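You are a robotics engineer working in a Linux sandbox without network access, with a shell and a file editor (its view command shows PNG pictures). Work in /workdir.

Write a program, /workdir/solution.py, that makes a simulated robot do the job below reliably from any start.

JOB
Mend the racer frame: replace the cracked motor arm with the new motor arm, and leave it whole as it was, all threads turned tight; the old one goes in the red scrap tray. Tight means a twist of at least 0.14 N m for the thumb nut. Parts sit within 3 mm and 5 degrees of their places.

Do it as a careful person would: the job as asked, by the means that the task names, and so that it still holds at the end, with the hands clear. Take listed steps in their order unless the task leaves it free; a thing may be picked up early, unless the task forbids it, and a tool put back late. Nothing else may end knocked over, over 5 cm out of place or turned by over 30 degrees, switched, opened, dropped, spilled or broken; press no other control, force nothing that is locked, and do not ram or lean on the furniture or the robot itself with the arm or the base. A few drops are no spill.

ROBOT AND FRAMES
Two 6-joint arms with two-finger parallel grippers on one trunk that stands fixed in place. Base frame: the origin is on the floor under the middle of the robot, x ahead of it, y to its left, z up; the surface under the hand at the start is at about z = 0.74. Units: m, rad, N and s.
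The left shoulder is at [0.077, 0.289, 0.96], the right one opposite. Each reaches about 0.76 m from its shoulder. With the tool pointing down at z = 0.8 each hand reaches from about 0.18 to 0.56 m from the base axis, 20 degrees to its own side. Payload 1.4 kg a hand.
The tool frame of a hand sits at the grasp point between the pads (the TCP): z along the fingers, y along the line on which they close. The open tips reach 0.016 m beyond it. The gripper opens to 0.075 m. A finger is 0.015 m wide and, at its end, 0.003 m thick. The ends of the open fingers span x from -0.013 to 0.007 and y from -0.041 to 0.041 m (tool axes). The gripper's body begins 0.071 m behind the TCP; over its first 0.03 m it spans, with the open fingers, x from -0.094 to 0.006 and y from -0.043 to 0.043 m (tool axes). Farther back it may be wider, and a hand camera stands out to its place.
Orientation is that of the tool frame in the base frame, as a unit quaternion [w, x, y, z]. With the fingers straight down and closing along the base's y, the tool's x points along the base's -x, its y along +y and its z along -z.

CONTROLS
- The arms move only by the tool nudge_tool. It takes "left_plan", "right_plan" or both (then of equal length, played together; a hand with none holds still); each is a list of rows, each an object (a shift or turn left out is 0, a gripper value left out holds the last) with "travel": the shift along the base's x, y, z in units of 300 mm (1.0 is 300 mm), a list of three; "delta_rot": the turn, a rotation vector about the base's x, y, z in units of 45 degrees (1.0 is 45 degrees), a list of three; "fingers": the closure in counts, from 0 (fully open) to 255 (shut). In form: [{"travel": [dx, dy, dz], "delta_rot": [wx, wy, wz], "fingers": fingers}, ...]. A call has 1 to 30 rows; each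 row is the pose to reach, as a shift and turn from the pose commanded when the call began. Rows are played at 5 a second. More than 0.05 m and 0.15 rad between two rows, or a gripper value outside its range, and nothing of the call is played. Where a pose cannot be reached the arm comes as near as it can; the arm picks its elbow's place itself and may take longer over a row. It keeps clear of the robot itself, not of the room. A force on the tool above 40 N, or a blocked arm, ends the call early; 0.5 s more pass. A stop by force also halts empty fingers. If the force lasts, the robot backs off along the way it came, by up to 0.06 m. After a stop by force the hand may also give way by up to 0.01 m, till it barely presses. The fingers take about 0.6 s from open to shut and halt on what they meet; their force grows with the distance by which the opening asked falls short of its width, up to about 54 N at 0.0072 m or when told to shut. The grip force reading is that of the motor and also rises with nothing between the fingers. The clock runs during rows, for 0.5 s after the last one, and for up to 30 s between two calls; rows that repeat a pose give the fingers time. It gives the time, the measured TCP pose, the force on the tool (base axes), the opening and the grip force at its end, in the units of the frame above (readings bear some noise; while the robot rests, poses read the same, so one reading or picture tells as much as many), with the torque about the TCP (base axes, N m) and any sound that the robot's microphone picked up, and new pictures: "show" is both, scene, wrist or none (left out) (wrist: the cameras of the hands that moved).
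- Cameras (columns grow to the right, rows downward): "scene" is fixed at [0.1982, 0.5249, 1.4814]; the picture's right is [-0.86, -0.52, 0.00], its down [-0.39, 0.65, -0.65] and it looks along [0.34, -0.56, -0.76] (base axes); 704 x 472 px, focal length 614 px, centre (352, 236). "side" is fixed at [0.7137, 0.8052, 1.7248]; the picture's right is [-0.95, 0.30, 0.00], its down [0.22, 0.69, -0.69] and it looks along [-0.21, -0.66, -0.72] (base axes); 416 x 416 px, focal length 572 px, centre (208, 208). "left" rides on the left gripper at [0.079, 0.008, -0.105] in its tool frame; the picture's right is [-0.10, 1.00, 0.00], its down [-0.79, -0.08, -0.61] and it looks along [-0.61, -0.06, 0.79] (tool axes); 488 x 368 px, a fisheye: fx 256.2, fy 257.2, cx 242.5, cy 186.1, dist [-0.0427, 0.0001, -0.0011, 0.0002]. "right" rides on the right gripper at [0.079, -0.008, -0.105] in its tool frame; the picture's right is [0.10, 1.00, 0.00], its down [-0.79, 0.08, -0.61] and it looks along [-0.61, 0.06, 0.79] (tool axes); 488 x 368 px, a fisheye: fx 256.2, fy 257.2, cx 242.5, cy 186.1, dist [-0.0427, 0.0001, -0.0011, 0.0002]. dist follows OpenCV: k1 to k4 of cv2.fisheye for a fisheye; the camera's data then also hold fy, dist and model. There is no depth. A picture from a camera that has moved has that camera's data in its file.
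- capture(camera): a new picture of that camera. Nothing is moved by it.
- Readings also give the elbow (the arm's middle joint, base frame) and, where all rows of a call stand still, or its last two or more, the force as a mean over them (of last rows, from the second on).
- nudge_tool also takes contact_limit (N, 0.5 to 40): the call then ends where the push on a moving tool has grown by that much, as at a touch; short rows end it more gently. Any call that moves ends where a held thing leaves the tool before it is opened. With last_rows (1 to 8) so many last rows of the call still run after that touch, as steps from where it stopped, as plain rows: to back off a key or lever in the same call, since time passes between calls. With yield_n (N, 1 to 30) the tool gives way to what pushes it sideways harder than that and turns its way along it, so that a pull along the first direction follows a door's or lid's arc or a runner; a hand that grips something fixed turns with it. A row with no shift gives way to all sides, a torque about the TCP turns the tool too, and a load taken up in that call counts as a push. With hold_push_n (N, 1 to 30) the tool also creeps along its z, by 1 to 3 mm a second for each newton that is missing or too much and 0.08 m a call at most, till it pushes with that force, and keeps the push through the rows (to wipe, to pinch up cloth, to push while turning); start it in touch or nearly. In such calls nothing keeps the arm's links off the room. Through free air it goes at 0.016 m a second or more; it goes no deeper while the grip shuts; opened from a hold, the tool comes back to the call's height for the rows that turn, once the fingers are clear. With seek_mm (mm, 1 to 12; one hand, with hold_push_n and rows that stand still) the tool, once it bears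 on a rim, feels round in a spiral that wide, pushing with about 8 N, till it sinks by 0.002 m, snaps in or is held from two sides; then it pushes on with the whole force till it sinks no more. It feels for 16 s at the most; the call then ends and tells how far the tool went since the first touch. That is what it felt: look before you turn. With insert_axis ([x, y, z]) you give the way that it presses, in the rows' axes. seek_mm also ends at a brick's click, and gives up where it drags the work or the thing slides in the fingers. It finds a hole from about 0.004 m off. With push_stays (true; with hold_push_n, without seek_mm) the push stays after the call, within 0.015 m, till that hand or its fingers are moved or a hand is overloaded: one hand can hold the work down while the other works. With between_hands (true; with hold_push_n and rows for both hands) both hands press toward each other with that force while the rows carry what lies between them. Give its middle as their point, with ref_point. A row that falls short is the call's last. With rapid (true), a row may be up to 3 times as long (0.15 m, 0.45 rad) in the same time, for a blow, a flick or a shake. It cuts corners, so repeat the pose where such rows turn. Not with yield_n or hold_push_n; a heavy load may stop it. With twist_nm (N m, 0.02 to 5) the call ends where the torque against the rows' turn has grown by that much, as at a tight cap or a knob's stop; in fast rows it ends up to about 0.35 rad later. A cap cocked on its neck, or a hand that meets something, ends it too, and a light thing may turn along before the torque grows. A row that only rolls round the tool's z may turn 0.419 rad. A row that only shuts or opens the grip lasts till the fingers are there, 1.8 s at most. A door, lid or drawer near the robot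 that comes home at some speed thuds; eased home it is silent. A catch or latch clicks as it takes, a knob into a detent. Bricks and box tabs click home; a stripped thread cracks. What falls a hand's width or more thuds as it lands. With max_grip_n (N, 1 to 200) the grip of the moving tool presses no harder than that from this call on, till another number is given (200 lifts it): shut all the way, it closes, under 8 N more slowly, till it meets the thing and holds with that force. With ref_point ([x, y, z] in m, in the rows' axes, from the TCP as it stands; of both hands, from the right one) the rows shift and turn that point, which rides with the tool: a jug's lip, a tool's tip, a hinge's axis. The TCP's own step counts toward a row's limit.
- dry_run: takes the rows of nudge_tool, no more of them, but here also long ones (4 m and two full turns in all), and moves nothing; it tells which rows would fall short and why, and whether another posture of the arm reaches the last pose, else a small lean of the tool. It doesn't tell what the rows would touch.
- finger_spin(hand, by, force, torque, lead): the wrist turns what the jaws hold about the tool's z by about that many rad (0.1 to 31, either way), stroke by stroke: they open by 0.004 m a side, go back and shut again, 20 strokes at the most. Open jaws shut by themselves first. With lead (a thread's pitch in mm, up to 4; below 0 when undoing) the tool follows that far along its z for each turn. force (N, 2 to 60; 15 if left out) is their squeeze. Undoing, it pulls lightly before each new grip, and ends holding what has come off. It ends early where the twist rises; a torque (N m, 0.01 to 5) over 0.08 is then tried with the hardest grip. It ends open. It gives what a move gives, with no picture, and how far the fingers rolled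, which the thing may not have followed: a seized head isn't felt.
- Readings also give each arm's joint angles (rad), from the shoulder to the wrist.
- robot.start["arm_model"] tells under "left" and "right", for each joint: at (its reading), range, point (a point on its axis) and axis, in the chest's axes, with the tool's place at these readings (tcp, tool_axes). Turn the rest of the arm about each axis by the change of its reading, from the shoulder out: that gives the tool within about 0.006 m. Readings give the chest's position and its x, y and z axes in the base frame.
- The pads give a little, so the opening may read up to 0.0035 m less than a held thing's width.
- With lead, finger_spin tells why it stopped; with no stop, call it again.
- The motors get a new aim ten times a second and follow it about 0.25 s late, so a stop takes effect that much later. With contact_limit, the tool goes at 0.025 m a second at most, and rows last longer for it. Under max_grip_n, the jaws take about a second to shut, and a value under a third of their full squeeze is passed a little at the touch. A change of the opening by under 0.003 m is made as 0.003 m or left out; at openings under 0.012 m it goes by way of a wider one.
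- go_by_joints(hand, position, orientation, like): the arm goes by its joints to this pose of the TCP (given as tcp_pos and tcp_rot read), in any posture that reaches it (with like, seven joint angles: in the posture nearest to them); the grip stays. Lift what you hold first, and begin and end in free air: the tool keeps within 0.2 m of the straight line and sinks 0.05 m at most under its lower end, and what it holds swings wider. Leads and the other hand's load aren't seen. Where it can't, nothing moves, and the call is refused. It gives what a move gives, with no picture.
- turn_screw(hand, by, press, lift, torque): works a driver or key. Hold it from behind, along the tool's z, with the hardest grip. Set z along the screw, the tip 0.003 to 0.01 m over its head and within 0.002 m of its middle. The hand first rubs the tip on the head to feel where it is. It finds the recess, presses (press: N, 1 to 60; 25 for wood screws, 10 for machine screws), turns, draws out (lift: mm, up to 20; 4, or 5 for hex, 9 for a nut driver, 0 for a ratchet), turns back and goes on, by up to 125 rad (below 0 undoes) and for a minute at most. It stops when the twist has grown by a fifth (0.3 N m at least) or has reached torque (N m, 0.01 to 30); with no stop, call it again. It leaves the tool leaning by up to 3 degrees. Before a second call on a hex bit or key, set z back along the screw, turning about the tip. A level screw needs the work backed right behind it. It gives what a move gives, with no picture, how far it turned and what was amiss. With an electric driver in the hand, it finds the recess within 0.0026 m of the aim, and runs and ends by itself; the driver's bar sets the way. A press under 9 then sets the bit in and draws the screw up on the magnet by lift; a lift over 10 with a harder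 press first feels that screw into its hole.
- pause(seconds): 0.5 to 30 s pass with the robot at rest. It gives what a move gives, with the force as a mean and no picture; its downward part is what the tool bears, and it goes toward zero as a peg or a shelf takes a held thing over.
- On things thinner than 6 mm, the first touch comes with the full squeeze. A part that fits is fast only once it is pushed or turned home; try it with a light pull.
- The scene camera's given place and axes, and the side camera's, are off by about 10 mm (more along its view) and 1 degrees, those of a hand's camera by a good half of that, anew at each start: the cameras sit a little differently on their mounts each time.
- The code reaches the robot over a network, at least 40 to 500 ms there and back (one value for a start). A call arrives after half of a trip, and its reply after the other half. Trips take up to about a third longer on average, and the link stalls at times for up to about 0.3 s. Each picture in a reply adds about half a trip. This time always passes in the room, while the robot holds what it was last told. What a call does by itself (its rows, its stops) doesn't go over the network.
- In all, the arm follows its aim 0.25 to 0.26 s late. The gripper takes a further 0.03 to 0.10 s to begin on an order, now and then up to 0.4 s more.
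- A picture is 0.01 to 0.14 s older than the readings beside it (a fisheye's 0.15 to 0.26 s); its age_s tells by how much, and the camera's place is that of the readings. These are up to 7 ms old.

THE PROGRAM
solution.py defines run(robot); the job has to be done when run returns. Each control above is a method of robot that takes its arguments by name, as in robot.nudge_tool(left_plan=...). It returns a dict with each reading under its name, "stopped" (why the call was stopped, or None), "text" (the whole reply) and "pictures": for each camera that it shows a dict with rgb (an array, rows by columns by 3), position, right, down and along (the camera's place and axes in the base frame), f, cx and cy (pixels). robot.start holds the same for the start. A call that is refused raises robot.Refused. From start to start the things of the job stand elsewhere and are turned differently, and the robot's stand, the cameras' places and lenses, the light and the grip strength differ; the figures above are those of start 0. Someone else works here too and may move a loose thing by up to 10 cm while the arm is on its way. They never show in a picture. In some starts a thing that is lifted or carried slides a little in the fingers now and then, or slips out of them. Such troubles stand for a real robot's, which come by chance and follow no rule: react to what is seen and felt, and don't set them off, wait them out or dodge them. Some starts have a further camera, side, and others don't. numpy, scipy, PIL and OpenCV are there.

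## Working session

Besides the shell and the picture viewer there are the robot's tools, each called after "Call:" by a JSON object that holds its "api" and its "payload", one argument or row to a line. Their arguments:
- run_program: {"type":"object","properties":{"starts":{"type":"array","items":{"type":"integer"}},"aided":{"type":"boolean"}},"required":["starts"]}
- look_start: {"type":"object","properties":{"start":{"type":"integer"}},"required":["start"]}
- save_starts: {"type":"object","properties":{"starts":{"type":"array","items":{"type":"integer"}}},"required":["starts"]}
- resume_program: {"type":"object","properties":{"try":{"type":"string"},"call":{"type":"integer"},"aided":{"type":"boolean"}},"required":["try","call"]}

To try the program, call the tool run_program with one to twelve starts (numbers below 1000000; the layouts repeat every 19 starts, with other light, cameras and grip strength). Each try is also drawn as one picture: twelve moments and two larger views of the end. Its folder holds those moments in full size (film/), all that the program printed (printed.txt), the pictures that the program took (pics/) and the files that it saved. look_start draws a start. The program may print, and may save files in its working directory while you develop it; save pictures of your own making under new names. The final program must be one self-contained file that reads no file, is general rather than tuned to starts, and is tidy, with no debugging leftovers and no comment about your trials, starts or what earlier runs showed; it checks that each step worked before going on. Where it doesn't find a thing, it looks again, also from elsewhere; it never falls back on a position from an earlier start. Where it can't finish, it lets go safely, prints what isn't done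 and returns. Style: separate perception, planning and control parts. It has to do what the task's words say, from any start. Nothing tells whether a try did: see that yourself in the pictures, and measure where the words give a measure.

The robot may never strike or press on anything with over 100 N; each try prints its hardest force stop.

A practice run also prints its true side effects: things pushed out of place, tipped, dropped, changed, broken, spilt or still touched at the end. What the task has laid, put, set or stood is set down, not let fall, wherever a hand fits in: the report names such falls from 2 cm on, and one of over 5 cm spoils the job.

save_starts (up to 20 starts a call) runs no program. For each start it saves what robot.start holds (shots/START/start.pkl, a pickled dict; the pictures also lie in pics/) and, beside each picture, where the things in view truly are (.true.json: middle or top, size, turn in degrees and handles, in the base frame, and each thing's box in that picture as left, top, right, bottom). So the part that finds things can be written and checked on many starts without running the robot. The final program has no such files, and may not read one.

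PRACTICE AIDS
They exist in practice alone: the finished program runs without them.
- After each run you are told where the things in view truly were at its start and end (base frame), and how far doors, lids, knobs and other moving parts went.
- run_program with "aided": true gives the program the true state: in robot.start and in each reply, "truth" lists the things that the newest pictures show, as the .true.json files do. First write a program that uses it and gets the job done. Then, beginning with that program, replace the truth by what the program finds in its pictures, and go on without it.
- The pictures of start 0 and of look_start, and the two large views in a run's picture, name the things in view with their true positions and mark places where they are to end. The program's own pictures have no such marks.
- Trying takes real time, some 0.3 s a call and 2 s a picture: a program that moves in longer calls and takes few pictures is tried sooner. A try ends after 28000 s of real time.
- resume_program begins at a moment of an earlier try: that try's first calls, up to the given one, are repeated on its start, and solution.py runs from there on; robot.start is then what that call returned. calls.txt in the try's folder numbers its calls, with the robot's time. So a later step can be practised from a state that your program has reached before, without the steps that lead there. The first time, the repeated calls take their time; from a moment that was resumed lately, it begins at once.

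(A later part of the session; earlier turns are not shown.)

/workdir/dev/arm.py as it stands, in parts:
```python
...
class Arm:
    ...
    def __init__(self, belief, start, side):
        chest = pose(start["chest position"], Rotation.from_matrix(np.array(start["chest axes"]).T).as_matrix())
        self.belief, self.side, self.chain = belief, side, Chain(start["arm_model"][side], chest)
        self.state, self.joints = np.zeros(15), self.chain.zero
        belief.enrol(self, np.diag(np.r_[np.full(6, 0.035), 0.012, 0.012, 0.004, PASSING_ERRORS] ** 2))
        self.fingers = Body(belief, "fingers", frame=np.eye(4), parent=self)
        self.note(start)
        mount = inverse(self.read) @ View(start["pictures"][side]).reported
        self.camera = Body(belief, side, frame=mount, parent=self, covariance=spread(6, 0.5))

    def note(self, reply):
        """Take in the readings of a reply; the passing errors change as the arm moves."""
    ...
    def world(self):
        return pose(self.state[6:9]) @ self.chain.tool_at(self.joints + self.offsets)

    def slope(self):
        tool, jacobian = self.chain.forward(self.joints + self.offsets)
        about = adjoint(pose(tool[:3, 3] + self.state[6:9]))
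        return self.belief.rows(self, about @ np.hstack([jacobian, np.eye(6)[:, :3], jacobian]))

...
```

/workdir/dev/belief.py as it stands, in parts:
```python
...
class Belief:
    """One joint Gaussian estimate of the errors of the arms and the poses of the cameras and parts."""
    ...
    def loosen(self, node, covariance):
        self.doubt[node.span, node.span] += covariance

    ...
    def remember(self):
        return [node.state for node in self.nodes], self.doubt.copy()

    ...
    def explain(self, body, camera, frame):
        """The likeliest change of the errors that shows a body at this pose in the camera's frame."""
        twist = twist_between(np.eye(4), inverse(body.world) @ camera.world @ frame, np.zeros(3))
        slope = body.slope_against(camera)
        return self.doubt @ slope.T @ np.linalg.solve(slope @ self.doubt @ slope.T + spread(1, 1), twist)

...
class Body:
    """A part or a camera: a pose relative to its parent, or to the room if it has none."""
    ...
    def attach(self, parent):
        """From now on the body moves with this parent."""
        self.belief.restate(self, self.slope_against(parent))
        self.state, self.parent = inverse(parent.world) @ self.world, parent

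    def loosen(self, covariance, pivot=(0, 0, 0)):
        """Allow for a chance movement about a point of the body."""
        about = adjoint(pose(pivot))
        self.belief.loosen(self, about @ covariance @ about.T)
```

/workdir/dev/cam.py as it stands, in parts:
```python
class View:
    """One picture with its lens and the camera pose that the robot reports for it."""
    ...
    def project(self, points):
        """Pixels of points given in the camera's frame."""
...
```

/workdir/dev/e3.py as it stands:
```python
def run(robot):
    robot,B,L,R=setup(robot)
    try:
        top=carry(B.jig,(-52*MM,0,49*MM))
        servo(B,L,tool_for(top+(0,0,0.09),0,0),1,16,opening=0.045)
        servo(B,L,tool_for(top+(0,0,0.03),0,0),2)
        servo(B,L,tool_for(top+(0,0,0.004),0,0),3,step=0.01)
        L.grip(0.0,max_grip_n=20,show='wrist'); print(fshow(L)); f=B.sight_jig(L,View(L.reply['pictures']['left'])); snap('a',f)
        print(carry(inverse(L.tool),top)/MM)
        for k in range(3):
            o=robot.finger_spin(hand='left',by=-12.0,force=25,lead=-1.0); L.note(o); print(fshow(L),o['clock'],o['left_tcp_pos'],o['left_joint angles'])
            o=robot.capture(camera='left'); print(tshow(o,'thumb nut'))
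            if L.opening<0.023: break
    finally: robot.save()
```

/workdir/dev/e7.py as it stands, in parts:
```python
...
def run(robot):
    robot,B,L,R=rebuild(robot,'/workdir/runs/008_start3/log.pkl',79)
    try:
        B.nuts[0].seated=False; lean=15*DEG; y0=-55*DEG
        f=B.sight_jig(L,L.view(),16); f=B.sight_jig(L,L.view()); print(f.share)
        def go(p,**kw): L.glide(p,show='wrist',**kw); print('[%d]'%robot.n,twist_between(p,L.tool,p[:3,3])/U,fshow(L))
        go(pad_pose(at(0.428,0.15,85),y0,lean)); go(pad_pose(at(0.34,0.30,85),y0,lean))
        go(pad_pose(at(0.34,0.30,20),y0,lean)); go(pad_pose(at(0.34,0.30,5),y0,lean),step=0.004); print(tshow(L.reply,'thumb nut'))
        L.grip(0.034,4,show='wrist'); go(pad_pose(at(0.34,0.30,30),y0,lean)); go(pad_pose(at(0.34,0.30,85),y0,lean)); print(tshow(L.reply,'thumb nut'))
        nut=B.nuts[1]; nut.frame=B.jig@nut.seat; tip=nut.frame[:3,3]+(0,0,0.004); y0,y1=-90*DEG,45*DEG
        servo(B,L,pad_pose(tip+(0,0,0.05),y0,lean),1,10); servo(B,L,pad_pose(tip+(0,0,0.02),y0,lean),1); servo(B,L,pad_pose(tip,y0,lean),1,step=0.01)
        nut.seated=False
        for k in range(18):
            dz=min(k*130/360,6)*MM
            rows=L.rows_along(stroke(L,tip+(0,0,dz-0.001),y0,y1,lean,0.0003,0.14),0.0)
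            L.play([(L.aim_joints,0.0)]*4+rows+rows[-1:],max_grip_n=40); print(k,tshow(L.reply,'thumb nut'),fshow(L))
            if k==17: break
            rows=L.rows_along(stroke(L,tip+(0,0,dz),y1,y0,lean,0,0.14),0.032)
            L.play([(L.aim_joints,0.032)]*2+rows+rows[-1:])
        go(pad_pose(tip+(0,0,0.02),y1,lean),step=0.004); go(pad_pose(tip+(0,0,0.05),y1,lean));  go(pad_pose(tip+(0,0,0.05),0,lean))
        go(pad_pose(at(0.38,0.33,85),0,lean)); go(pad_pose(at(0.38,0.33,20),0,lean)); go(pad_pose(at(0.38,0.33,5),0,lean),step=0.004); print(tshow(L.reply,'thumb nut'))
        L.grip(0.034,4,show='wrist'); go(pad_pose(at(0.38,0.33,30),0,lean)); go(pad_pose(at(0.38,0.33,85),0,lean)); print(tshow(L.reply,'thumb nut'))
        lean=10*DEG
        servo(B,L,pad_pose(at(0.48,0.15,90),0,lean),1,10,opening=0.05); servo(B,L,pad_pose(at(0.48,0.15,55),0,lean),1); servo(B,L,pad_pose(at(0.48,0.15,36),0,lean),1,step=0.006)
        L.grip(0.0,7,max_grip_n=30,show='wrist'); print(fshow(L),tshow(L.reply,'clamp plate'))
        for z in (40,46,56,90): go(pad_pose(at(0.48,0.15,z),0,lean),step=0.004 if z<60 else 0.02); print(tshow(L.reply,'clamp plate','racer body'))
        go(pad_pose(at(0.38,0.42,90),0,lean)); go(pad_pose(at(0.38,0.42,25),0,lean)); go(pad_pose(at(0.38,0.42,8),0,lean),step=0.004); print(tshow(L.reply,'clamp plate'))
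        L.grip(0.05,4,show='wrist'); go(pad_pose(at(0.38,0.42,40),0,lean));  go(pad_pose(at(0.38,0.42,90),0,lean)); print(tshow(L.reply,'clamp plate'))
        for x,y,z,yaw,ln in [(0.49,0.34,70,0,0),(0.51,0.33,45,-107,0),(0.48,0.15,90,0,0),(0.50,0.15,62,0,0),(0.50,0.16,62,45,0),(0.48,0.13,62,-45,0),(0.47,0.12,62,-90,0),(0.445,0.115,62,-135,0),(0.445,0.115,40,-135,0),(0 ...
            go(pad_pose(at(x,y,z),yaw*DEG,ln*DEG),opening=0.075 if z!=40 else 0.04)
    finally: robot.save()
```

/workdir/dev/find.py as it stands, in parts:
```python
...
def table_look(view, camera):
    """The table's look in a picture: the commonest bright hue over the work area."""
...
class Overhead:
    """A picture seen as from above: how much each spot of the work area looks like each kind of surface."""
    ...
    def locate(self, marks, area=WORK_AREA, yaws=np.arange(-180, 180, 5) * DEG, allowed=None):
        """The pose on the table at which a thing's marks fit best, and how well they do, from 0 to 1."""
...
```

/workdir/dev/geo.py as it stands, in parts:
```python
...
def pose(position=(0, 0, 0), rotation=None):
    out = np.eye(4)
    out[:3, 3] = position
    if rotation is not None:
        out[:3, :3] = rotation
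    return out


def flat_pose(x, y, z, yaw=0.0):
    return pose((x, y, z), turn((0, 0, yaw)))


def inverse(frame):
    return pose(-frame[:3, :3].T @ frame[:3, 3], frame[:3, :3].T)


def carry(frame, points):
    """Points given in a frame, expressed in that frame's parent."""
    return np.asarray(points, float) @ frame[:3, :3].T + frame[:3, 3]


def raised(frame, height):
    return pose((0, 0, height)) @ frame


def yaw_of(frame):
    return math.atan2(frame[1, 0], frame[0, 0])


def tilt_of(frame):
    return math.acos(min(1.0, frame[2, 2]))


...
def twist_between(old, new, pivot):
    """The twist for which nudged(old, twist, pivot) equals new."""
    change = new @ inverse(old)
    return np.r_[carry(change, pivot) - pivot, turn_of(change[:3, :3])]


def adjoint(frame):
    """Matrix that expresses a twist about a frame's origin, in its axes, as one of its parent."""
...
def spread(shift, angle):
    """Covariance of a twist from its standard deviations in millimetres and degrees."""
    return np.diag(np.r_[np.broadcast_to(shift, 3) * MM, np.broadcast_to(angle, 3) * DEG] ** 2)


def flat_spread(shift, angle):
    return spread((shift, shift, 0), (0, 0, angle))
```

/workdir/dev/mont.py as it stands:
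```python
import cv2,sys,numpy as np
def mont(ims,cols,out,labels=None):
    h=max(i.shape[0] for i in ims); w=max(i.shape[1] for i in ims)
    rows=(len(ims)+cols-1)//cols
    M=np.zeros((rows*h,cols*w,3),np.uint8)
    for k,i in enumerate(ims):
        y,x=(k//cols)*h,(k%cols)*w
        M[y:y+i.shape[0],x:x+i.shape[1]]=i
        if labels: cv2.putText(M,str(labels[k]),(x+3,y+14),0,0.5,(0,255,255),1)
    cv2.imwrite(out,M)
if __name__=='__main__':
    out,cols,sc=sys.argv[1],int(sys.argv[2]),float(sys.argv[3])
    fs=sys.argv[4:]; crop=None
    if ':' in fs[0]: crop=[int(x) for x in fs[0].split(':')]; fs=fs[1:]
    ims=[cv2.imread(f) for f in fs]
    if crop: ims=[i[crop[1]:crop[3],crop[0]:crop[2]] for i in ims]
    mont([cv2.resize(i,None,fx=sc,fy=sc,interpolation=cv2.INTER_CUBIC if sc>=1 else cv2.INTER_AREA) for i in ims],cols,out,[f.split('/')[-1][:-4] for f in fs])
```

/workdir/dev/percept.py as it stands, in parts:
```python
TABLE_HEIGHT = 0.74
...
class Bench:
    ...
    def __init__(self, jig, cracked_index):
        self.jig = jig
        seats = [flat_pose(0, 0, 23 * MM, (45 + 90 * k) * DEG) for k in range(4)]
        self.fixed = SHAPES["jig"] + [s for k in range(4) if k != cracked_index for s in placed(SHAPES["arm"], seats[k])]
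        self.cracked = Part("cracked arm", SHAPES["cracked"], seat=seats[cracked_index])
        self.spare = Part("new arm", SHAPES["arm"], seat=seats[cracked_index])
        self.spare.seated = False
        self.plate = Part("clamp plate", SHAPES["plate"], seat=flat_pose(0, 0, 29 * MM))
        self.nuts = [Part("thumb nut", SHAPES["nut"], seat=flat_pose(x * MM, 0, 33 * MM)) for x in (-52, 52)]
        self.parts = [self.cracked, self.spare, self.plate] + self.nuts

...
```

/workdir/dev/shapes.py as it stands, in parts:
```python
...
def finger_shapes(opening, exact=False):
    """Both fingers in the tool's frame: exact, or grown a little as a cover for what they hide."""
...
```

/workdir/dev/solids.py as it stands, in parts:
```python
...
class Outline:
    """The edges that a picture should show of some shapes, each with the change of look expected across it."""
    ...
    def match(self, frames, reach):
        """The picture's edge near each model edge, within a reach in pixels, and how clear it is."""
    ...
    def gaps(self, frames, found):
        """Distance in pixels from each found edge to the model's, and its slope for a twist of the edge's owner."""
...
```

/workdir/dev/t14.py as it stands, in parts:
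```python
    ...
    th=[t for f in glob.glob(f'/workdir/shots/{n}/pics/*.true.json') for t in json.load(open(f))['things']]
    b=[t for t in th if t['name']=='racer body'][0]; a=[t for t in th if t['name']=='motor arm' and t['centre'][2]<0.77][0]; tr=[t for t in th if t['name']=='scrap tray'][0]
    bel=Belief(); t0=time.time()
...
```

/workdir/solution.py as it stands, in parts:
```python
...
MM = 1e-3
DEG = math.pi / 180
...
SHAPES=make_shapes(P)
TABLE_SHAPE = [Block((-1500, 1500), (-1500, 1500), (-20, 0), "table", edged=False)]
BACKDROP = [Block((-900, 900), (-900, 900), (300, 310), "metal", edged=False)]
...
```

```bash
cd /workdir/dev; cat > bench.py <<'E'
ARM_SEATS = [flat_pose(0, 0, 23 * MM, (45 + 90 * k) * DEG) for k in range(4)]
PLATE_SEAT = flat_pose(0, 0, 29 * MM)
NUT_SEATS = [flat_pose(x * MM, 0, 33 * MM) for x in (-52, 52)]
WIDE, NEAR = (10, 8, 6, 4, 2.5, 1.5), (6, 4, 2.5, 1.5)


class Bench:
    """What is known about the things on the table, and the ways to measure them in pictures."""

    def __init__(self, start):
        belief = self.belief = Belief()
        self.arms = {side: Arm(belief, start, side) for side in ("left", "right")}
        self.views = {name: View(picture) for name, picture in start["pictures"].items()}
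        self.cameras = {name: self.arms[name].camera if name in self.arms else
                        Body(belief, name, frame=view.reported, covariance=spread(12, 1.2))
                        for name, view in self.views.items()}
        self.tables = {name: table_look(view, view.reported) for name, view in self.views.items()}
        self.table = Body(belief, "table", TABLE_SHAPE, flat_pose(0, 0, TABLE_HEIGHT))
        self.jig = Body(belief, "jig", SHAPES["jig"])
        self.body = Body(belief, "racer body", SHAPES["body"])
        self.fitted = [Body(belief, "motor arm", SHAPES["arm"]) for _ in ARM_SEATS]
        self.plate = Body(belief, "clamp plate", SHAPES["plate"])
        self.nuts = [Body(belief, "thumb nut", SHAPES["nut"]) for _ in NUT_SEATS]
        self.spare = Body(belief, "new motor arm", SHAPES["arm"])
        self.tray = Body(belief, "scrap tray", SHAPES["tray"])
        self.racer = [self.jig, self.body, *self.fitted, self.plate, *self.nuts]
        self.things = [self.table, *self.racer, self.spare, self.tray]

    def calibrate(self, arm):
        """Measure how a hand's camera sits on its mount, from the fingers' outline."""
        view, camera = self.views[arm.side], arm.camera
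        arm.fingers.shape = finger_shapes(arm.opening, True)
        backdrop = Body(self.belief, "backdrop", BACKDROP, np.eye(4), camera)
        frames = np.array([inverse(camera.state), np.eye(4)])
        outline = Outline(view, [arm.fingers.shape, backdrop.shape], frames)
        span = np.arange(-16, 16.1) * MM
        shifts = np.stack(np.meshgrid(span, span, span[::4]), -1).reshape(-1, 3)
        support = outline.support(view.project(outline.seen(frames)[:, None] - shifts)).mean(0)
        change = np.zeros(len(self.belief.doubt))
        change[camera.span][:3] = shifts[(support - 0.003 * (shifts ** 2).sum(1) / (6 * MM) ** 2).argmax()]
        return self.belief.fit(view, camera, [arm.fingers, backdrop], (4, 3, 2.5, 1.5), change)[arm.fingers][0]

    def assume_racer(self, frame):
        self.jig.put(frame, flat_spread(40, 6))
        self.body.put(np.eye(4), flat_spread(0.5, 0.4), self.jig)
        for part, seat in zip(self.fitted, ARM_SEATS):
            part.put(seat, flat_spread(0.4, 0.5), self.body)
        self.plate.put(PLATE_SEAT, flat_spread(0.4, 0.3), self.body)
        for nut, seat in zip(self.nuts, NUT_SEATS):
            nut.put(seat, spread(0.2, 0), self.body)

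    def covers(self, name):
        if name not in self.arms:
            return []
        self.arms[name].fingers.shape = finger_shapes(self.arms[name].opening)
        return [self.arms[name].fingers]

    def overhead(self, name):
        return Overhead(self.views[name], self.cameras[name].world, self.tables[name], self.covers(name))

    def fit(self, name, reaches=NEAR, change=None):
        bodies = [thing for thing in self.things if thing.placed] + self.covers(name)
        return self.belief.fit(self.views[name], self.cameras[name], bodies, reaches, change)

    def register(self, name, reach=0.11):
        """Bring a camera's picture in line with the racer, which may show well away from where it is expected."""
        centre, camera = self.jig.world, self.cameras[name]
        score, frame = self.overhead(name).locate(MARKS["racer"], centre[:2, 3] + [[-reach], [reach]],
                                                  yaw_of(centre) + np.arange(-15, 16, 3) * DEG)
        memory = self.belief.remember()
        seen = self.fit(name, WIDE, self.belief.explain(self.jig, camera, inverse(camera.world) @ frame))
        return score, seen


def agreement(seen, *parts):
    """The share and count of the edges of some parts, taken together, that a picture bore out."""
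    results = [seen[part] for part in parts if seen.get(part, (0, 0))[1]]
    count = sum(count for _, count in results)
    return count / max(1.0, sum(count / share for share, count in results)), count


E
cat > dv.py <<'E'
import pickle,glob,json,time,sys,os
np.set_printoptions(linewidth=220,suppress=True,precision=2)
U=np.array([MM,MM,MM,DEG,DEG,DEG])
def draw(B,name,sc=2,view=None):
    view=view or B.views[name]; bodies=[t for t in B.things if t.placed]+B.covers(name)
    back=inverse(B.cameras[name].world); fr=np.array([back@b.world for b in bodies]); ol=Outline(view,[b.shape for b in bodies],fr)
    im=cv2.resize((255*(view.rgb[:,:,::-1]/255)**0.8).astype(np.uint8),None,fx=sc,fy=sc,interpolation=cv2.INTER_CUBIC)
    if len(ol.points):
        f,cl=ol.match(fr,1.5); g=ol.gaps(fr,f)[0]
        for p,gg,c in zip(view.project(ol.seen(fr)),g,cl):
            x,y=np.round((p+.5)*sc-.5).astype(int); im[max(y,0):y+1+(sc>1),max(x,0):x+1+(sc>1)]=(0,255,255) if abs(gg)<1 and c>.3 else (0,0,255)
    return im
def sshow(seen): return ' '.join('%s %.2f/%d'%(b.name.split()[-1][:4] if 'new' not in b.name and 'crack' not in b.name else b.name[:3],s,c) for b,(s,c) in seen.items() if c)
def fp(fr): return np.r_[fr[:3,3]/MM,yaw_of(fr)/DEG,tilt_of(fr)/DEG]
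E
cat > all.py <<'E'
for _f in ('geo','cam','kin','solids','shapes','belief','find','arm','bench','dv'): exec(compile(open(f'/workdir/dev/{_f}.py').read(),_f+'.py','exec'))
from mont import mont
def shot(n):
    st=pickle.load(open(f'/workdir/shots/{n}/start.pkl','rb'))
    th=[t for f in glob.glob(f'/workdir/shots/{n}/pics/*.true.json') for t in json.load(open(f))['things']]
    b=[t for t in th if t['name']=='racer body'][0]; a=[t for t in th if t['name']=='motor arm' and t['centre'][2]<0.77][0]; tr=[t for t in th if t['name']=='scrap tray'][0]
    return st,b,a,tr
def rlog(n): return pickle.load(open(glob.glob(f'/workdir/runs/{n:03d}_*/log.pkl')[0],'rb'))
E
cat > t15.py <<'E'
exec(open('all.py').read())
ims=[]
for n in range(0,19):
    st,b,a,tr=shot(n); t0=time.time()
    B=Bench(st); c=[B.calibrate(A) for A in B.arms.values()]; t1=time.time()
    s,f=B.overhead('scene').locate(MARKS['racer'],yaws=np.arange(-90,90,5)*DEG); B.assume_racer(f)
    out='%2d cal %.2f %.2f'%(n,*c)
    for name in B.views:
        sc,seen=B.register(name); out+=' | %s %.2f %.2f/%d'%(name,sc,*agreement(seen,*B.racer))
        if n in(1,4,7): ims.append(draw(B,name,1))
    print(out,(B.jig.world[:2,3]-b['centre'][:2])/MM,'%.1f'%(yaw_of(B.jig.world)/DEG),'%.1f %.1f'%(t1-t0,time.time()-t1))
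mont(ims,3,'/workdir/v/m.png')
E
python3 t15.py
```

```text
 0 cal 0.95 0.90 | scene 0.54 0.86/1052 | right 0.18 0.92/487 | left 0.28 0.88/658 | side 0.68 0.93/1089 [  6.11 -15.22] -0.1 0.8 2.0
 1 cal 0.90 0.90 | scene 0.74 0.93/1144 | right 0.16 0.94/455 | left 0.37 0.89/947 | side 0.35 0.75/949 [-4.75  3.85] 0.2 0.5 2.5
 2 cal 0.96 0.95 | scene 0.72 0.89/1097 | right 0.16 0.96/425 | left 0.27 0.85/697 | side 0.72 0.86/815 [ 11.99 -10.65] 1.0 0.5 1.9
 3 cal 0.94 0.92 | scene 0.49 0.81/1085 | right 0.18 0.93/555 | left 0.22 0.87/596 | side 0.74 0.89/1063 [-2.37  6.23] -0.2 0.6 1.8
 4 cal 0.96 0.98 | scene 0.68 0.90/1148 | right 0.08 0.87/202 | left 0.27 0.78/560 | side 0.72 0.86/977 [6.52 0.3 ] 0.5 0.5 2.1
 5 cal 0.96 0.97 | scene 0.60 0.89/1100 | right 0.11 0.92/248 | left 0.32 0.89/723 | side 0.76 0.94/1129 [ 1.55 -8.37] -0.1 0.5 1.9
 6 cal 0.98 0.95 | scene 0.73 0.95/1237 | right 0.27 0.89/762 | left 0.25 0.87/682 | side 0.31 0.81/1077 [-7.92 -6.79] -0.0 0.5 1.7
 7 cal 0.95 0.95 | scene 0.73 0.92/1128 | right 0.15 0.93/368 | left 0.29 0.81/596 | side 0.40 0.77/811 [ 2.12 -3.59] -0.1 0.5 1.9
 8 cal 0.97 0.99 | scene 0.75 0.89/1099 | right 0.17 0.91/454 | left 0.33 0.83/822 | side 0.63 0.72/828 [ 2.87 -7.37] -0.4 0.4 1.7
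 9 cal 0.95 0.97 | scene 0.73 0.93/1154 | right 0.23 0.85/446 | left 0.29 0.90/686 | side 0.76 0.79/1010 [ 9.11 -0.55] 0.6 0.4 1.7
10 cal 0.95 0.97 | scene 0.74 0.88/1104 | right 0.32 0.87/681 | left 0.46 0.88/984 | side 0.75 0.92/981 [ 1.36 -4.22] 0.1 0.4 1.7
11 cal 0.93 0.85 | scene 0.76 0.93/1048 | right 0.18 0.88/530 | left 0.31 0.91/635 | side 0.41 0.75/869 [-0.72 -6.71] 0.0 0.5 1.9
12 cal 0.96 0.99 | scene 0.62 0.89/863 | right 0.28 0.88/717 | left 0.57 0.88/975 | side 0.78 0.89/961 [  3.27 -14.34] -0.1 0.5 1.8
13 cal 0.95 0.95 | scene 0.68 0.90/1032 | right 0.19 0.94/429 | left 0.32 0.90/785 | side 0.78 0.92/1106 [ 3.1  -5.78] -0.4 0.5 1.8
14 cal 0.99 0.93 | scene 0.61 0.94/1239 | right 0.17 0.96/465 | left 0.35 0.83/929 | side 0.61 0.94/1306 [-0.15  3.37] -0.1 0.6 2.0
15 cal 0.97 0.93 | scene 0.69 0.91/912 | right 0.22 0.90/566 | left 0.46 0.89/965 | side 0.74 0.89/858 [ 13.04 -14.9 ] 0.6 0.5 1.8
16 cal 0.95 0.94 | scene 0.74 0.91/879 | right 0.32 0.89/779 | left 0.34 0.93/876 | side 0.72 0.96/1204 [ 0.02 -8.08] -0.1 0.5 1.9
17 cal 0.92 0.96 | scene 0.70 0.93/1095 | right 0.17 0.89/386 | left 0.31 0.91/794 | side 0.42 0.79/878 [ 3.51 -1.46] 0.6 0.6 1.8
18 cal 0.98 0.94 | scene 0.76 0.91/1107 | right 0.19 0.96/562 | left 0.41 0.87/653 | side 0.09 0.93/1191 [ -1.3  -14.88] -0.3 0.5 1.9
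```

```bash
cd /workdir/dev; cat > t16.py <<'E'
exec(open('all.py').read())
from scipy.spatial import cKDTree
def start_bench(st,cracked=2):
    B=Bench(st); [B.calibrate(A) for A in B.arms.values()]
    s,f=B.overhead('scene').locate(MARKS['racer'],yaws=np.arange(-90,90,5)*DEG); B.assume_racer(f)
    B.cracked=B.fitted[cracked]; B.cracked.shape=SHAPES['cracked']; B.cracked.name='cracked arm'
    for name in B.views: B.register(name)
    for part,m in ((B.spare,'arm'),(B.tray,'tray')):
        s,f=B.overhead('scene').locate(MARKS[m]); part.put(f,flat_spread(4,8)); B.fit('scene',WIDE)
    return B
def lay(part,s=3,a=2):
    w=part.world; part.put(flat_pose(w[0,3],w[1,3],TABLE_HEIGHT,yaw_of(w)),flat_spread(s,a))
def replay(hook=None,verbose=True):
    log=rlog(10); B=start_bench(log[0][2]); L=B.arms['left']
    for n,(name,kw,o) in enumerate(log):
        if n==0: continue
        if 'left_tcp_pos' in o: L.note(o)
        if n==74: B.nuts[0].put(raised(NUT_SEATS[0],0.006),spread(0.5,1),B.body)
        if 4<n<74: continue
        if n==77: B.nuts[0].attach(L); B.nuts[0].loosen(spread(0.5,0.5))
        if n==86: lay(B.nuts[0],3,0)
        if n==127: B.nuts[1].put(pose((0,0,0),None)@inverse(L.world)@flat_pose(*(L.world[:2,3]+carry(pose((0,0,0),L.world[:3,:3]),(0,0,0.01))[:2]),L.world[2,3]-0.0169-0.004),spread(1.5,1),L)
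        if n==133: lay(B.nuts[1],3,0)
        if n==139: B.plate.loosen(flat_spread(0.5,0.5)); B.body.loosen(flat_spread(0.3,0.3))
        if n==140: B.plate.attach(L); B.plate.loosen(spread(0.3,0.3))
        if n==147: lay(B.plate)
        if n==89:
            B.body.loosen(flat_spread(0.5,0.5))
        if n in (74,128):
            B.body.loosen(flat_spread(0.5,0.5))
        if 'left' in o.get('pictures',{}):
            B.views['left']=View(o['pictures']['left']); t0=time.time(); before=L.world; sd=np.sqrt(np.diag(adjoint(inverse(pose(before[:3,3])))@L.slope()@B.belief.doubt@(adjoint(inverse(pose(before[:3,3])))@L.slope()).T))/U
            mem=B.belief.remember(); seen=B.fit('left',WIDE if n in(1,74) else NEAR)
            if hook: hook(B,n,seen,mem)
            if verbose: print(n,'%.1f'%(time.time()-t0),twist_between(before,L.world,before[:3,3])/U,sshow(seen))
    return B
if __name__=='__main__':
    ims=[]
    def hook(B,n,seen,mem):
        if n in (78,88,138,142,149,151,153,158,159): ims.append(draw(B,'left',1.3) if 0 else draw(B,'left',2)[:560,140:840])
    B=replay(hook)
    for p in B.things[1:]: print(p.name,fp(inverse(B.jig.world)@p.world))
    print(fp(B.jig.world),B.arms['left'].state*1e3)
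    mont(ims,3,'/workdir/v/m.png')
E
python3 t16.py | cut -c1-230
```

```text
1 0.4 [ 0.54  2.58 -4.48  0.44  0.45  0.01] jig 0.99/330 body 0.83/75 arm 0.83/80 arm 0.88/80 cra 0.70/78 arm 0.89/50 plat 0.73/80 nut 0.93/95 nut 0.94/72 tray 0.70/124
2 0.3 [-1.61  0.89  0.31  0.32  0.1  -0.42] jig 0.95/281 body 0.83/80 arm 0.92/88 arm 0.89/70 cra 0.73/75 arm 0.89/8 plat 0.61/84 nut 0.91/78 nut 0.94/68 tray 0.86/38
3 0.3 [-0.76 -0.2  -0.98 -0.4   0.31 -0.05] jig 0.99/216 body 0.75/51 arm 0.93/94 arm 0.80/60 cra 0.70/42 plat 0.79/77 nut 0.78/58 nut 1.00/10
4 0.3 [-0.33  0.18 -0.7  -0.13  0.13 -0.02] jig 0.98/202 body 0.65/43 arm 0.91/92 arm 0.77/59 cra 0.78/43 plat 0.80/79 nut 0.85/64 nut 1.00/7
74 0.4 [-1.13  0.27 -0.11 -0.3   0.47 -0.15] jig 0.98/238 body 0.71/52 arm 0.88/90 arm 0.83/77 cra 0.82/47 plat 0.67/63 nut 0.91/62 nut 0.94/17
75 0.3 [ 0.11  1.55 -1.    0.01  0.2   0.17] jig 0.97/223 body 0.62/45 arm 0.87/87 arm 0.68/52 cra 0.81/51 plat 0.72/71 nut 0.82/54 nut 1.00/19 tray 1.00/1
76 0.3 [-0.12  0.03 -0.21 -0.07 -0.    0.  ] jig 0.98/222 body 0.64/47 arm 0.90/90 arm 0.64/46 cra 0.72/62 plat 0.64/70 nut 0.86/32 nut 1.00/19 tray 1.00/1
77 0.3 [ 0.17  0.39  0.05 -0.08  0.02  0.09] jig 0.97/217 body 0.71/54 arm 0.83/83 arm 0.71/52 cra 0.68/61 plat 0.69/77 nut 0.12/5 nut 0.88/21 tray 1.00/5
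78 0.4 [-0.28 -0.01 -0.05 -0.05  0.03 -0.09] jig 0.97/256 body 0.69/68 arm 0.85/85 arm 0.92/79 cra 0.75/66 arm 1.00/7 plat 0.77/98 nut 0.94/44 nut 0.94/62 tray 0.89/17
79 0.3 [ 0.02  0.75 -0.55  0.11  0.12  0.08] jig 0.99/289 body 0.78/89 arm 0.90/88 arm 0.85/71 cra 0.76/68 arm 0.95/21 plat 0.76/112 nut 0.97/38 nut 0.99/77 tray 0.75/39
80 0.3 [ 0.05 -0.    0.04  0.02  0.02 -0.01] jig 0.97/284 body 0.69/79 arm 0.87/85 arm 0.83/70 cra 0.72/64 arm 0.95/21 plat 0.73/108 nut 1.00/39 nut 0.99/78 tray 0.81/42
81 0.3 [ 0.03 -0.01  0.04  0.02  0.02 -0.  ] jig 0.97/285 body 0.74/84 arm 0.81/80 arm 0.83/70 cra 0.72/64 arm 1.00/21 plat 0.78/116 nut 1.00/39 nut 0.99/77 tray 0.79/41
82 0.3 [ 0.14  0.4  -0.23  0.08  0.06  0.01] jig 1.00/277 body 0.82/111 arm 0.86/85 arm 0.90/75 cra 0.76/74 arm 0.74/43 plat 0.77/122 nut 1.00/45 nut 0.94/75 tray 0.74/67
83 0.4 [ 1.02  2.07 -0.2   0.05 -0.35  0.1 ] jig 0.99/107 body 0.88/15 arm 1.00/2 plat 0.55/6 nut 1.00/39 new 0.49/84
84 0.4 [-1.34 -5.28  0.39 -0.52  0.11 -0.63] jig 0.89/16 nut 1.00/47 new 0.98/130
85 0.4 [-2.13 -0.26 -0.83 -0.03  0.27 -0.01] jig 0.50/2 nut 0.98/46 new 0.97/76
86 0.3 [ 0.68 -1.08  1.42 -0.04 -0.1   0.04] jig 0.25/3 nut 0.88/79 new 0.97/78
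87 0.3 [ 0.19 -1.64  0.16 -0.39 -0.01  0.03] jig 0.55/27 nut 0.85/79 new 0.96/172
88 0.4 [-0.55 -0.46  1.05 -0.22  0.02  0.33] jig 0.28/38 body 0.25/7 arm 0.07/4 plat 0.44/8 nut 0.75/76 new 0.72/124
89 0.3 [ 0.46 -1.31 -1.65  0.08 -0.18  0.18] jig 0.98/233 body 0.71/82 arm 0.81/56 arm 0.54/58 cra 0.74/45 arm 0.62/50 plat 0.66/111 nut 0.98/81 tray 0.61/43
90 0.3 [-0.55 -1.15 -0.43 -0.   -0.02 -0.13] jig 0.95/207 body 0.63/64 arm 0.74/60 arm 0.49/42 cra 0.70/39 arm 0.62/40 plat 0.69/110 nut 0.94/72 tray 0.59/19
91 0.3 [-0.14 -1.2  -0.45  0.06 -0.03 -0.16] jig 0.94/182 body 0.62/50 arm 0.64/54 arm 0.59/48 cra 0.69/33 arm 0.71/34 plat 0.74/110 nut 0.80/63
127 0.3 [ 2.22 -3.6  -2.77 -0.23 -0.6   0.11] jig 1.00/167 body 0.52/54 arm 0.70/32 arm 0.68/61 cra 0.14/1 arm 0.54/59 plat 0.69/103 nut 0.98/47 new 0.12/15
128 0.3 [ 0.02 -1.13 -0.34 -0.23 -0.11  0.39] jig 0.86/151 body 0.66/70 arm 0.87/67 arm 0.68/61 arm 0.74/76 plat 0.66/107 nut 1.00/48 new 0.58/100
129 0.2 [ 0.52 -2.06 -1.88 -0.42 -0.05  0.42] jig 0.99/184 body 0.67/72 arm 0.87/93 arm 1.00/8 cra 0.75/12 arm 0.59/66 plat 0.90/94 nut 1.00/48 new 0.59/102 tray 0.85/110
130 0.3 [-1.82  1.61  0.36 -0.5  -0.33  0.57] jig 0.89/205 body 0.45/33 arm 0.92/22 arm 0.41/29 cra 0.73/76 plat 0.68/81 nut 0.16/14 nut 1.00/47 new 0.20/8 tray 0.87/138
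131 0.3 [-1.03  1.37 -0.68 -0.54 -0.27  0.72] jig 0.55/81 body 0.46/17 arm 0.28/12 cra 0.73/52 plat 0.39/11 nut 0.10/8 nut 1.00/48 tray 0.83/93
132 0.3 [ 0.21  0.22  0.23  0.06 -0.15  0.24] jig 0.23/28 body 0.51/18 arm 0.58/15 cra 0.61/37 plat 0.42/8 nut 0.12/10 nut 0.98/46 tray 0.88/78
133 0.3 [ 0.38 -0.13  0.8   0.13 -0.12  0.11] jig 0.21/26 body 0.69/25 arm 0.79/22 cra 0.50/30 plat 0.45/9 nut 0.13/11 nut 0.96/68 tray 0.95/84
134 0.3 [-1.29  2.4   0.5  -0.11 -0.14  0.36] jig 0.61/100 body 0.40/20 arm 0.41/17 cra 0.69/63 plat 0.58/28 nut 0.16/14 nut 0.95/71 new 0.50/2 tray 0.84/100
135 0.3 [-0.84  0.33  1.04 -0.25 -0.37  0.09] jig 0.95/208 body 0.47/35 arm 0.92/24 arm 0.48/34 cra 0.74/78 plat 0.63/78 nut 0.18/15 nut 0.87/73 new 0.45/41 tray 0.88/144
136 0.3 [-0.23 -1.17 -1.07 -0.41 -0.02  0.21] jig 0.97/187 body 0.64/81 arm 0.86/62 arm 0.82/69 cra 0.38/42 arm 0.79/53 plat 0.91/132 new 0.49/76 tray 0.70/158
137 0.3 [-0.12 -1.97 -0.41  0.04 -0.16 -0.14] jig 0.98/182 body 0.59/66 arm 0.84/36 arm 0.56/52 cra 0.18/23 arm 0.50/12 plat 0.77/126 new 0.43/68 tray 0.72/136
138 0.4 [-0.43 -1.49 -0.21 -0.02  0.04 -0.03] jig 0.99/174 body 0.56/55 arm 1.00/9 arm 0.55/51 cra 0.16/19 arm 1.00/4 plat 0.69/98 new 0.47/79 tray 0.82/140
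139 0.3 [ 0.08 -0.06 -0.05 -0.13  0.05  0.01] jig 0.96/150 body 0.64/69 arm 0.29/6 arm 0.53/49 cra 0.23/28 arm 0.82/14 plat 0.93/80 new 0.44/74 tray 0.79/134
140 0.3 [ 0.38 -0.17 -0.81  0.03 -0.02 -0.11] jig 1.00/158 body 0.63/71 arm 0.45/10 arm 0.59/55 cra 0.19/23 arm 0.82/14 plat 0.94/79 new 0.55/88 tray 0.80/138
141 0.3 [ 0.27  0.1  -0.79 -0.12  0.06  0.09] jig 0.99/157 body 0.67/75 arm 0.42/10 arm 0.56/51 cra 0.18/22 arm 0.75/15 plat 0.89/76 new 0.55/92 tray 0.81/142
142 0.4 [-0.52 -0.48 -0.26 -0.08  0.11 -0.01] jig 0.99/156 body 0.70/62 arm 0.59/33 arm 0.52/48 cra 0.19/23 arm 0.72/34 plat 0.92/94 new 0.57/90 tray 0.78/145
143 0.3 [-0.36 -0.11 -0.35 -0.19  0.06 -0.04] jig 0.99/160 body 0.74/88 arm 0.84/77 arm 0.76/51 cra 0.32/33 arm 0.90/89 plat 0.86/83 new 0.58/90 tray 0.76/167
144 0.3 [ 1.26  2.56  2.47 -0.33 -0.34  0.41] jig 0.97/216 body 0.56/72 arm 0.85/11 arm 0.75/38 cra 0.75/52 arm 0.73/72 plat 0.87/90 nut 0.15/12 nut 0.84/83 new 0.27/25 tray 0.96/97
145 0.3 [ 0.17  2.03  1.25 -0.22 -0.22  0.6 ] jig 0.45/50 body 0.79/69 arm 1.00/56 cra 0.83/10 arm 0.56/45 plat 0.96/100 nut 0.22/16 nut 0.96/88 tray 0.96/48
146 0.3 [ 0.55  0.46  0.01 -0.16 -0.14  0.21] jig 0.06/5 body 0.78/52 arm 0.97/59 cra 1.00/11 arm 0.58/46 plat 0.93/97 nut 0.17/12 nut 0.97/86 tray 0.86/25
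147 0.3 [ 1.02 -0.89 -1.25 -0.27 -0.01  0.04] jig 0.05/4 body 0.77/50 arm 0.97/59 cra 1.00/10 arm 0.62/49 plat 0.98/164 nut 0.14/10 nut 0.93/83 tray 0.86/25
148 0.3 [-0.34 -0.06 -0.37 -0.27  0.15  0.11] jig 0.54/76 body 0.71/67 arm 0.85/46 cra 0.75/15 arm 0.62/54 plat 0.94/189 nut 0.24/18 nut 0.85/78 tray 0.93/54
149 0.3 [ 0.06  1.09 -0.18 -0.37 -0.08  0.27] jig 0.95/210 body 0.59/78 arm 0.85/11 arm 0.79/42 cra 0.61/41 arm 0.87/82 plat 0.97/202 nut 0.27/22 nut 0.72/71 new 0.07/7 tray 0.97/94
150 0.2 [ 4.03 -0.89  2.68  0.27 -0.61  0.28] jig 0.78/178 body 0.66/179 arm 0.80/65 arm 0.40/47 cra 0.70/16 arm 0.86/96 plat 0.52/41 new 0.57/91 tray 0.17/4
151 0.4 [ 0.85  2.92  0.2   0.15 -0.21  0.53] jig 1.00/16 plat 0.99/190 nut 0.91/82 new 0.07/14
152 0.3 [ 1.14 -0.14 -0.91 -0.24 -0.15  0.12] jig 0.98/223 body 0.76/312 arm 0.87/34 arm 0.67/67 cra 0.29/32 arm 0.96/46 new 0.62/103 tray 0.89/268
153 0.3 [-0.19 -3.55 -0.01 -0.06 -0.22 -0.26] jig 1.00/206 body 0.75/287 arm 0.77/48 arm 0.80/64 cra 0.27/28 arm 0.96/43 new 0.67/123 tray 0.87/162
154 0.3 [-0.23 -3.65 -0.09  0.57  0.15 -0.12] jig 0.49/92 body 0.69/275 arm 0.85/46 arm 0.94/98 cra 0.06/1 arm 0.95/90 plat 0.73/72 nut 0.29/24 nut 0.49/39 tray 0.55/23
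155 0.2 [ 1.23 -0.11 -0.56  0.23 -0.39  0.14] jig 0.99/174 body 0.75/265 arm 0.83/80 arm 0.90/54 cra 0.30/35 arm 0.82/55 new 0.08/3 tray 0.83/45
156 0.2 [-0.01  1.53 -0.65  0.38 -0.16  0.49] jig 1.00/203 body 0.86/357 arm 0.81/46 arm 0.50/40 cra 0.57/21 arm 0.91/60
157 0.2 [ 0.61  1.83 -1.12  0.29 -0.29  0.1 ] jig 0.93/169 body 0.76/247 arm 0.83/5 arm 0.73/88 cra 0.26/27 arm 0.92/112 nut 0.21/19 nut 0.14/1 tray 0.83/77
158 0.3 [ 0.3   1.02  1.58  0.06 -0.15  0.19] jig 0.98/166 body 0.70/214 arm 0.75/3 arm 0.66/85 cra 0.19/7 arm 0.92/123 nut 0.17/15 tray 0.86/95
159 0.3 [ 0.25 -0.27 -1.   -0.09 -0.18 -0.1 ] jig 0.91/182 body 0.81/286 arm 0.58/7 arm 0.80/93 cra 0.48/52 arm 0.93/113 nut 0.24/22 nut 0.31/21 tray 0.79/88
jig [0. 0. 0. 0. 0.]
racer body [-0.8   0.48 -0.    0.43  0.  ]
motor arm [-0.19  0.82 23.   45.54  0.  ]
motor arm [ -1.87   1.28  23.   135.48   0.  ]
cracked arm [  -1.38   -0.18   23.   -134.19    0.  ]
motor arm [  0.05  -0.97  23.   -44.05   0.  ]
clamp plate [-108.75  268.74   -0.      0.7     0.  ]
thumb nut [-143.79  141.89   -0.     -0.85    0.  ]
thumb nut [-113.08  176.7    -0.    -43.61    0.  ]
new motor arm [  51.53  256.31   -0.   -106.5     0.  ]
scrap tray [  -8.93 -254.72   -0.    -89.74    0.  ]
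[479.92 155.31 740.    -0.3    0.  ] [ -4.17   1.76   8.35 -16.02  40.15 -11.15  -4.72  -0.53   4.55  -1.01  -1.49   6.31  -8.82   3.99  -0.49]
```

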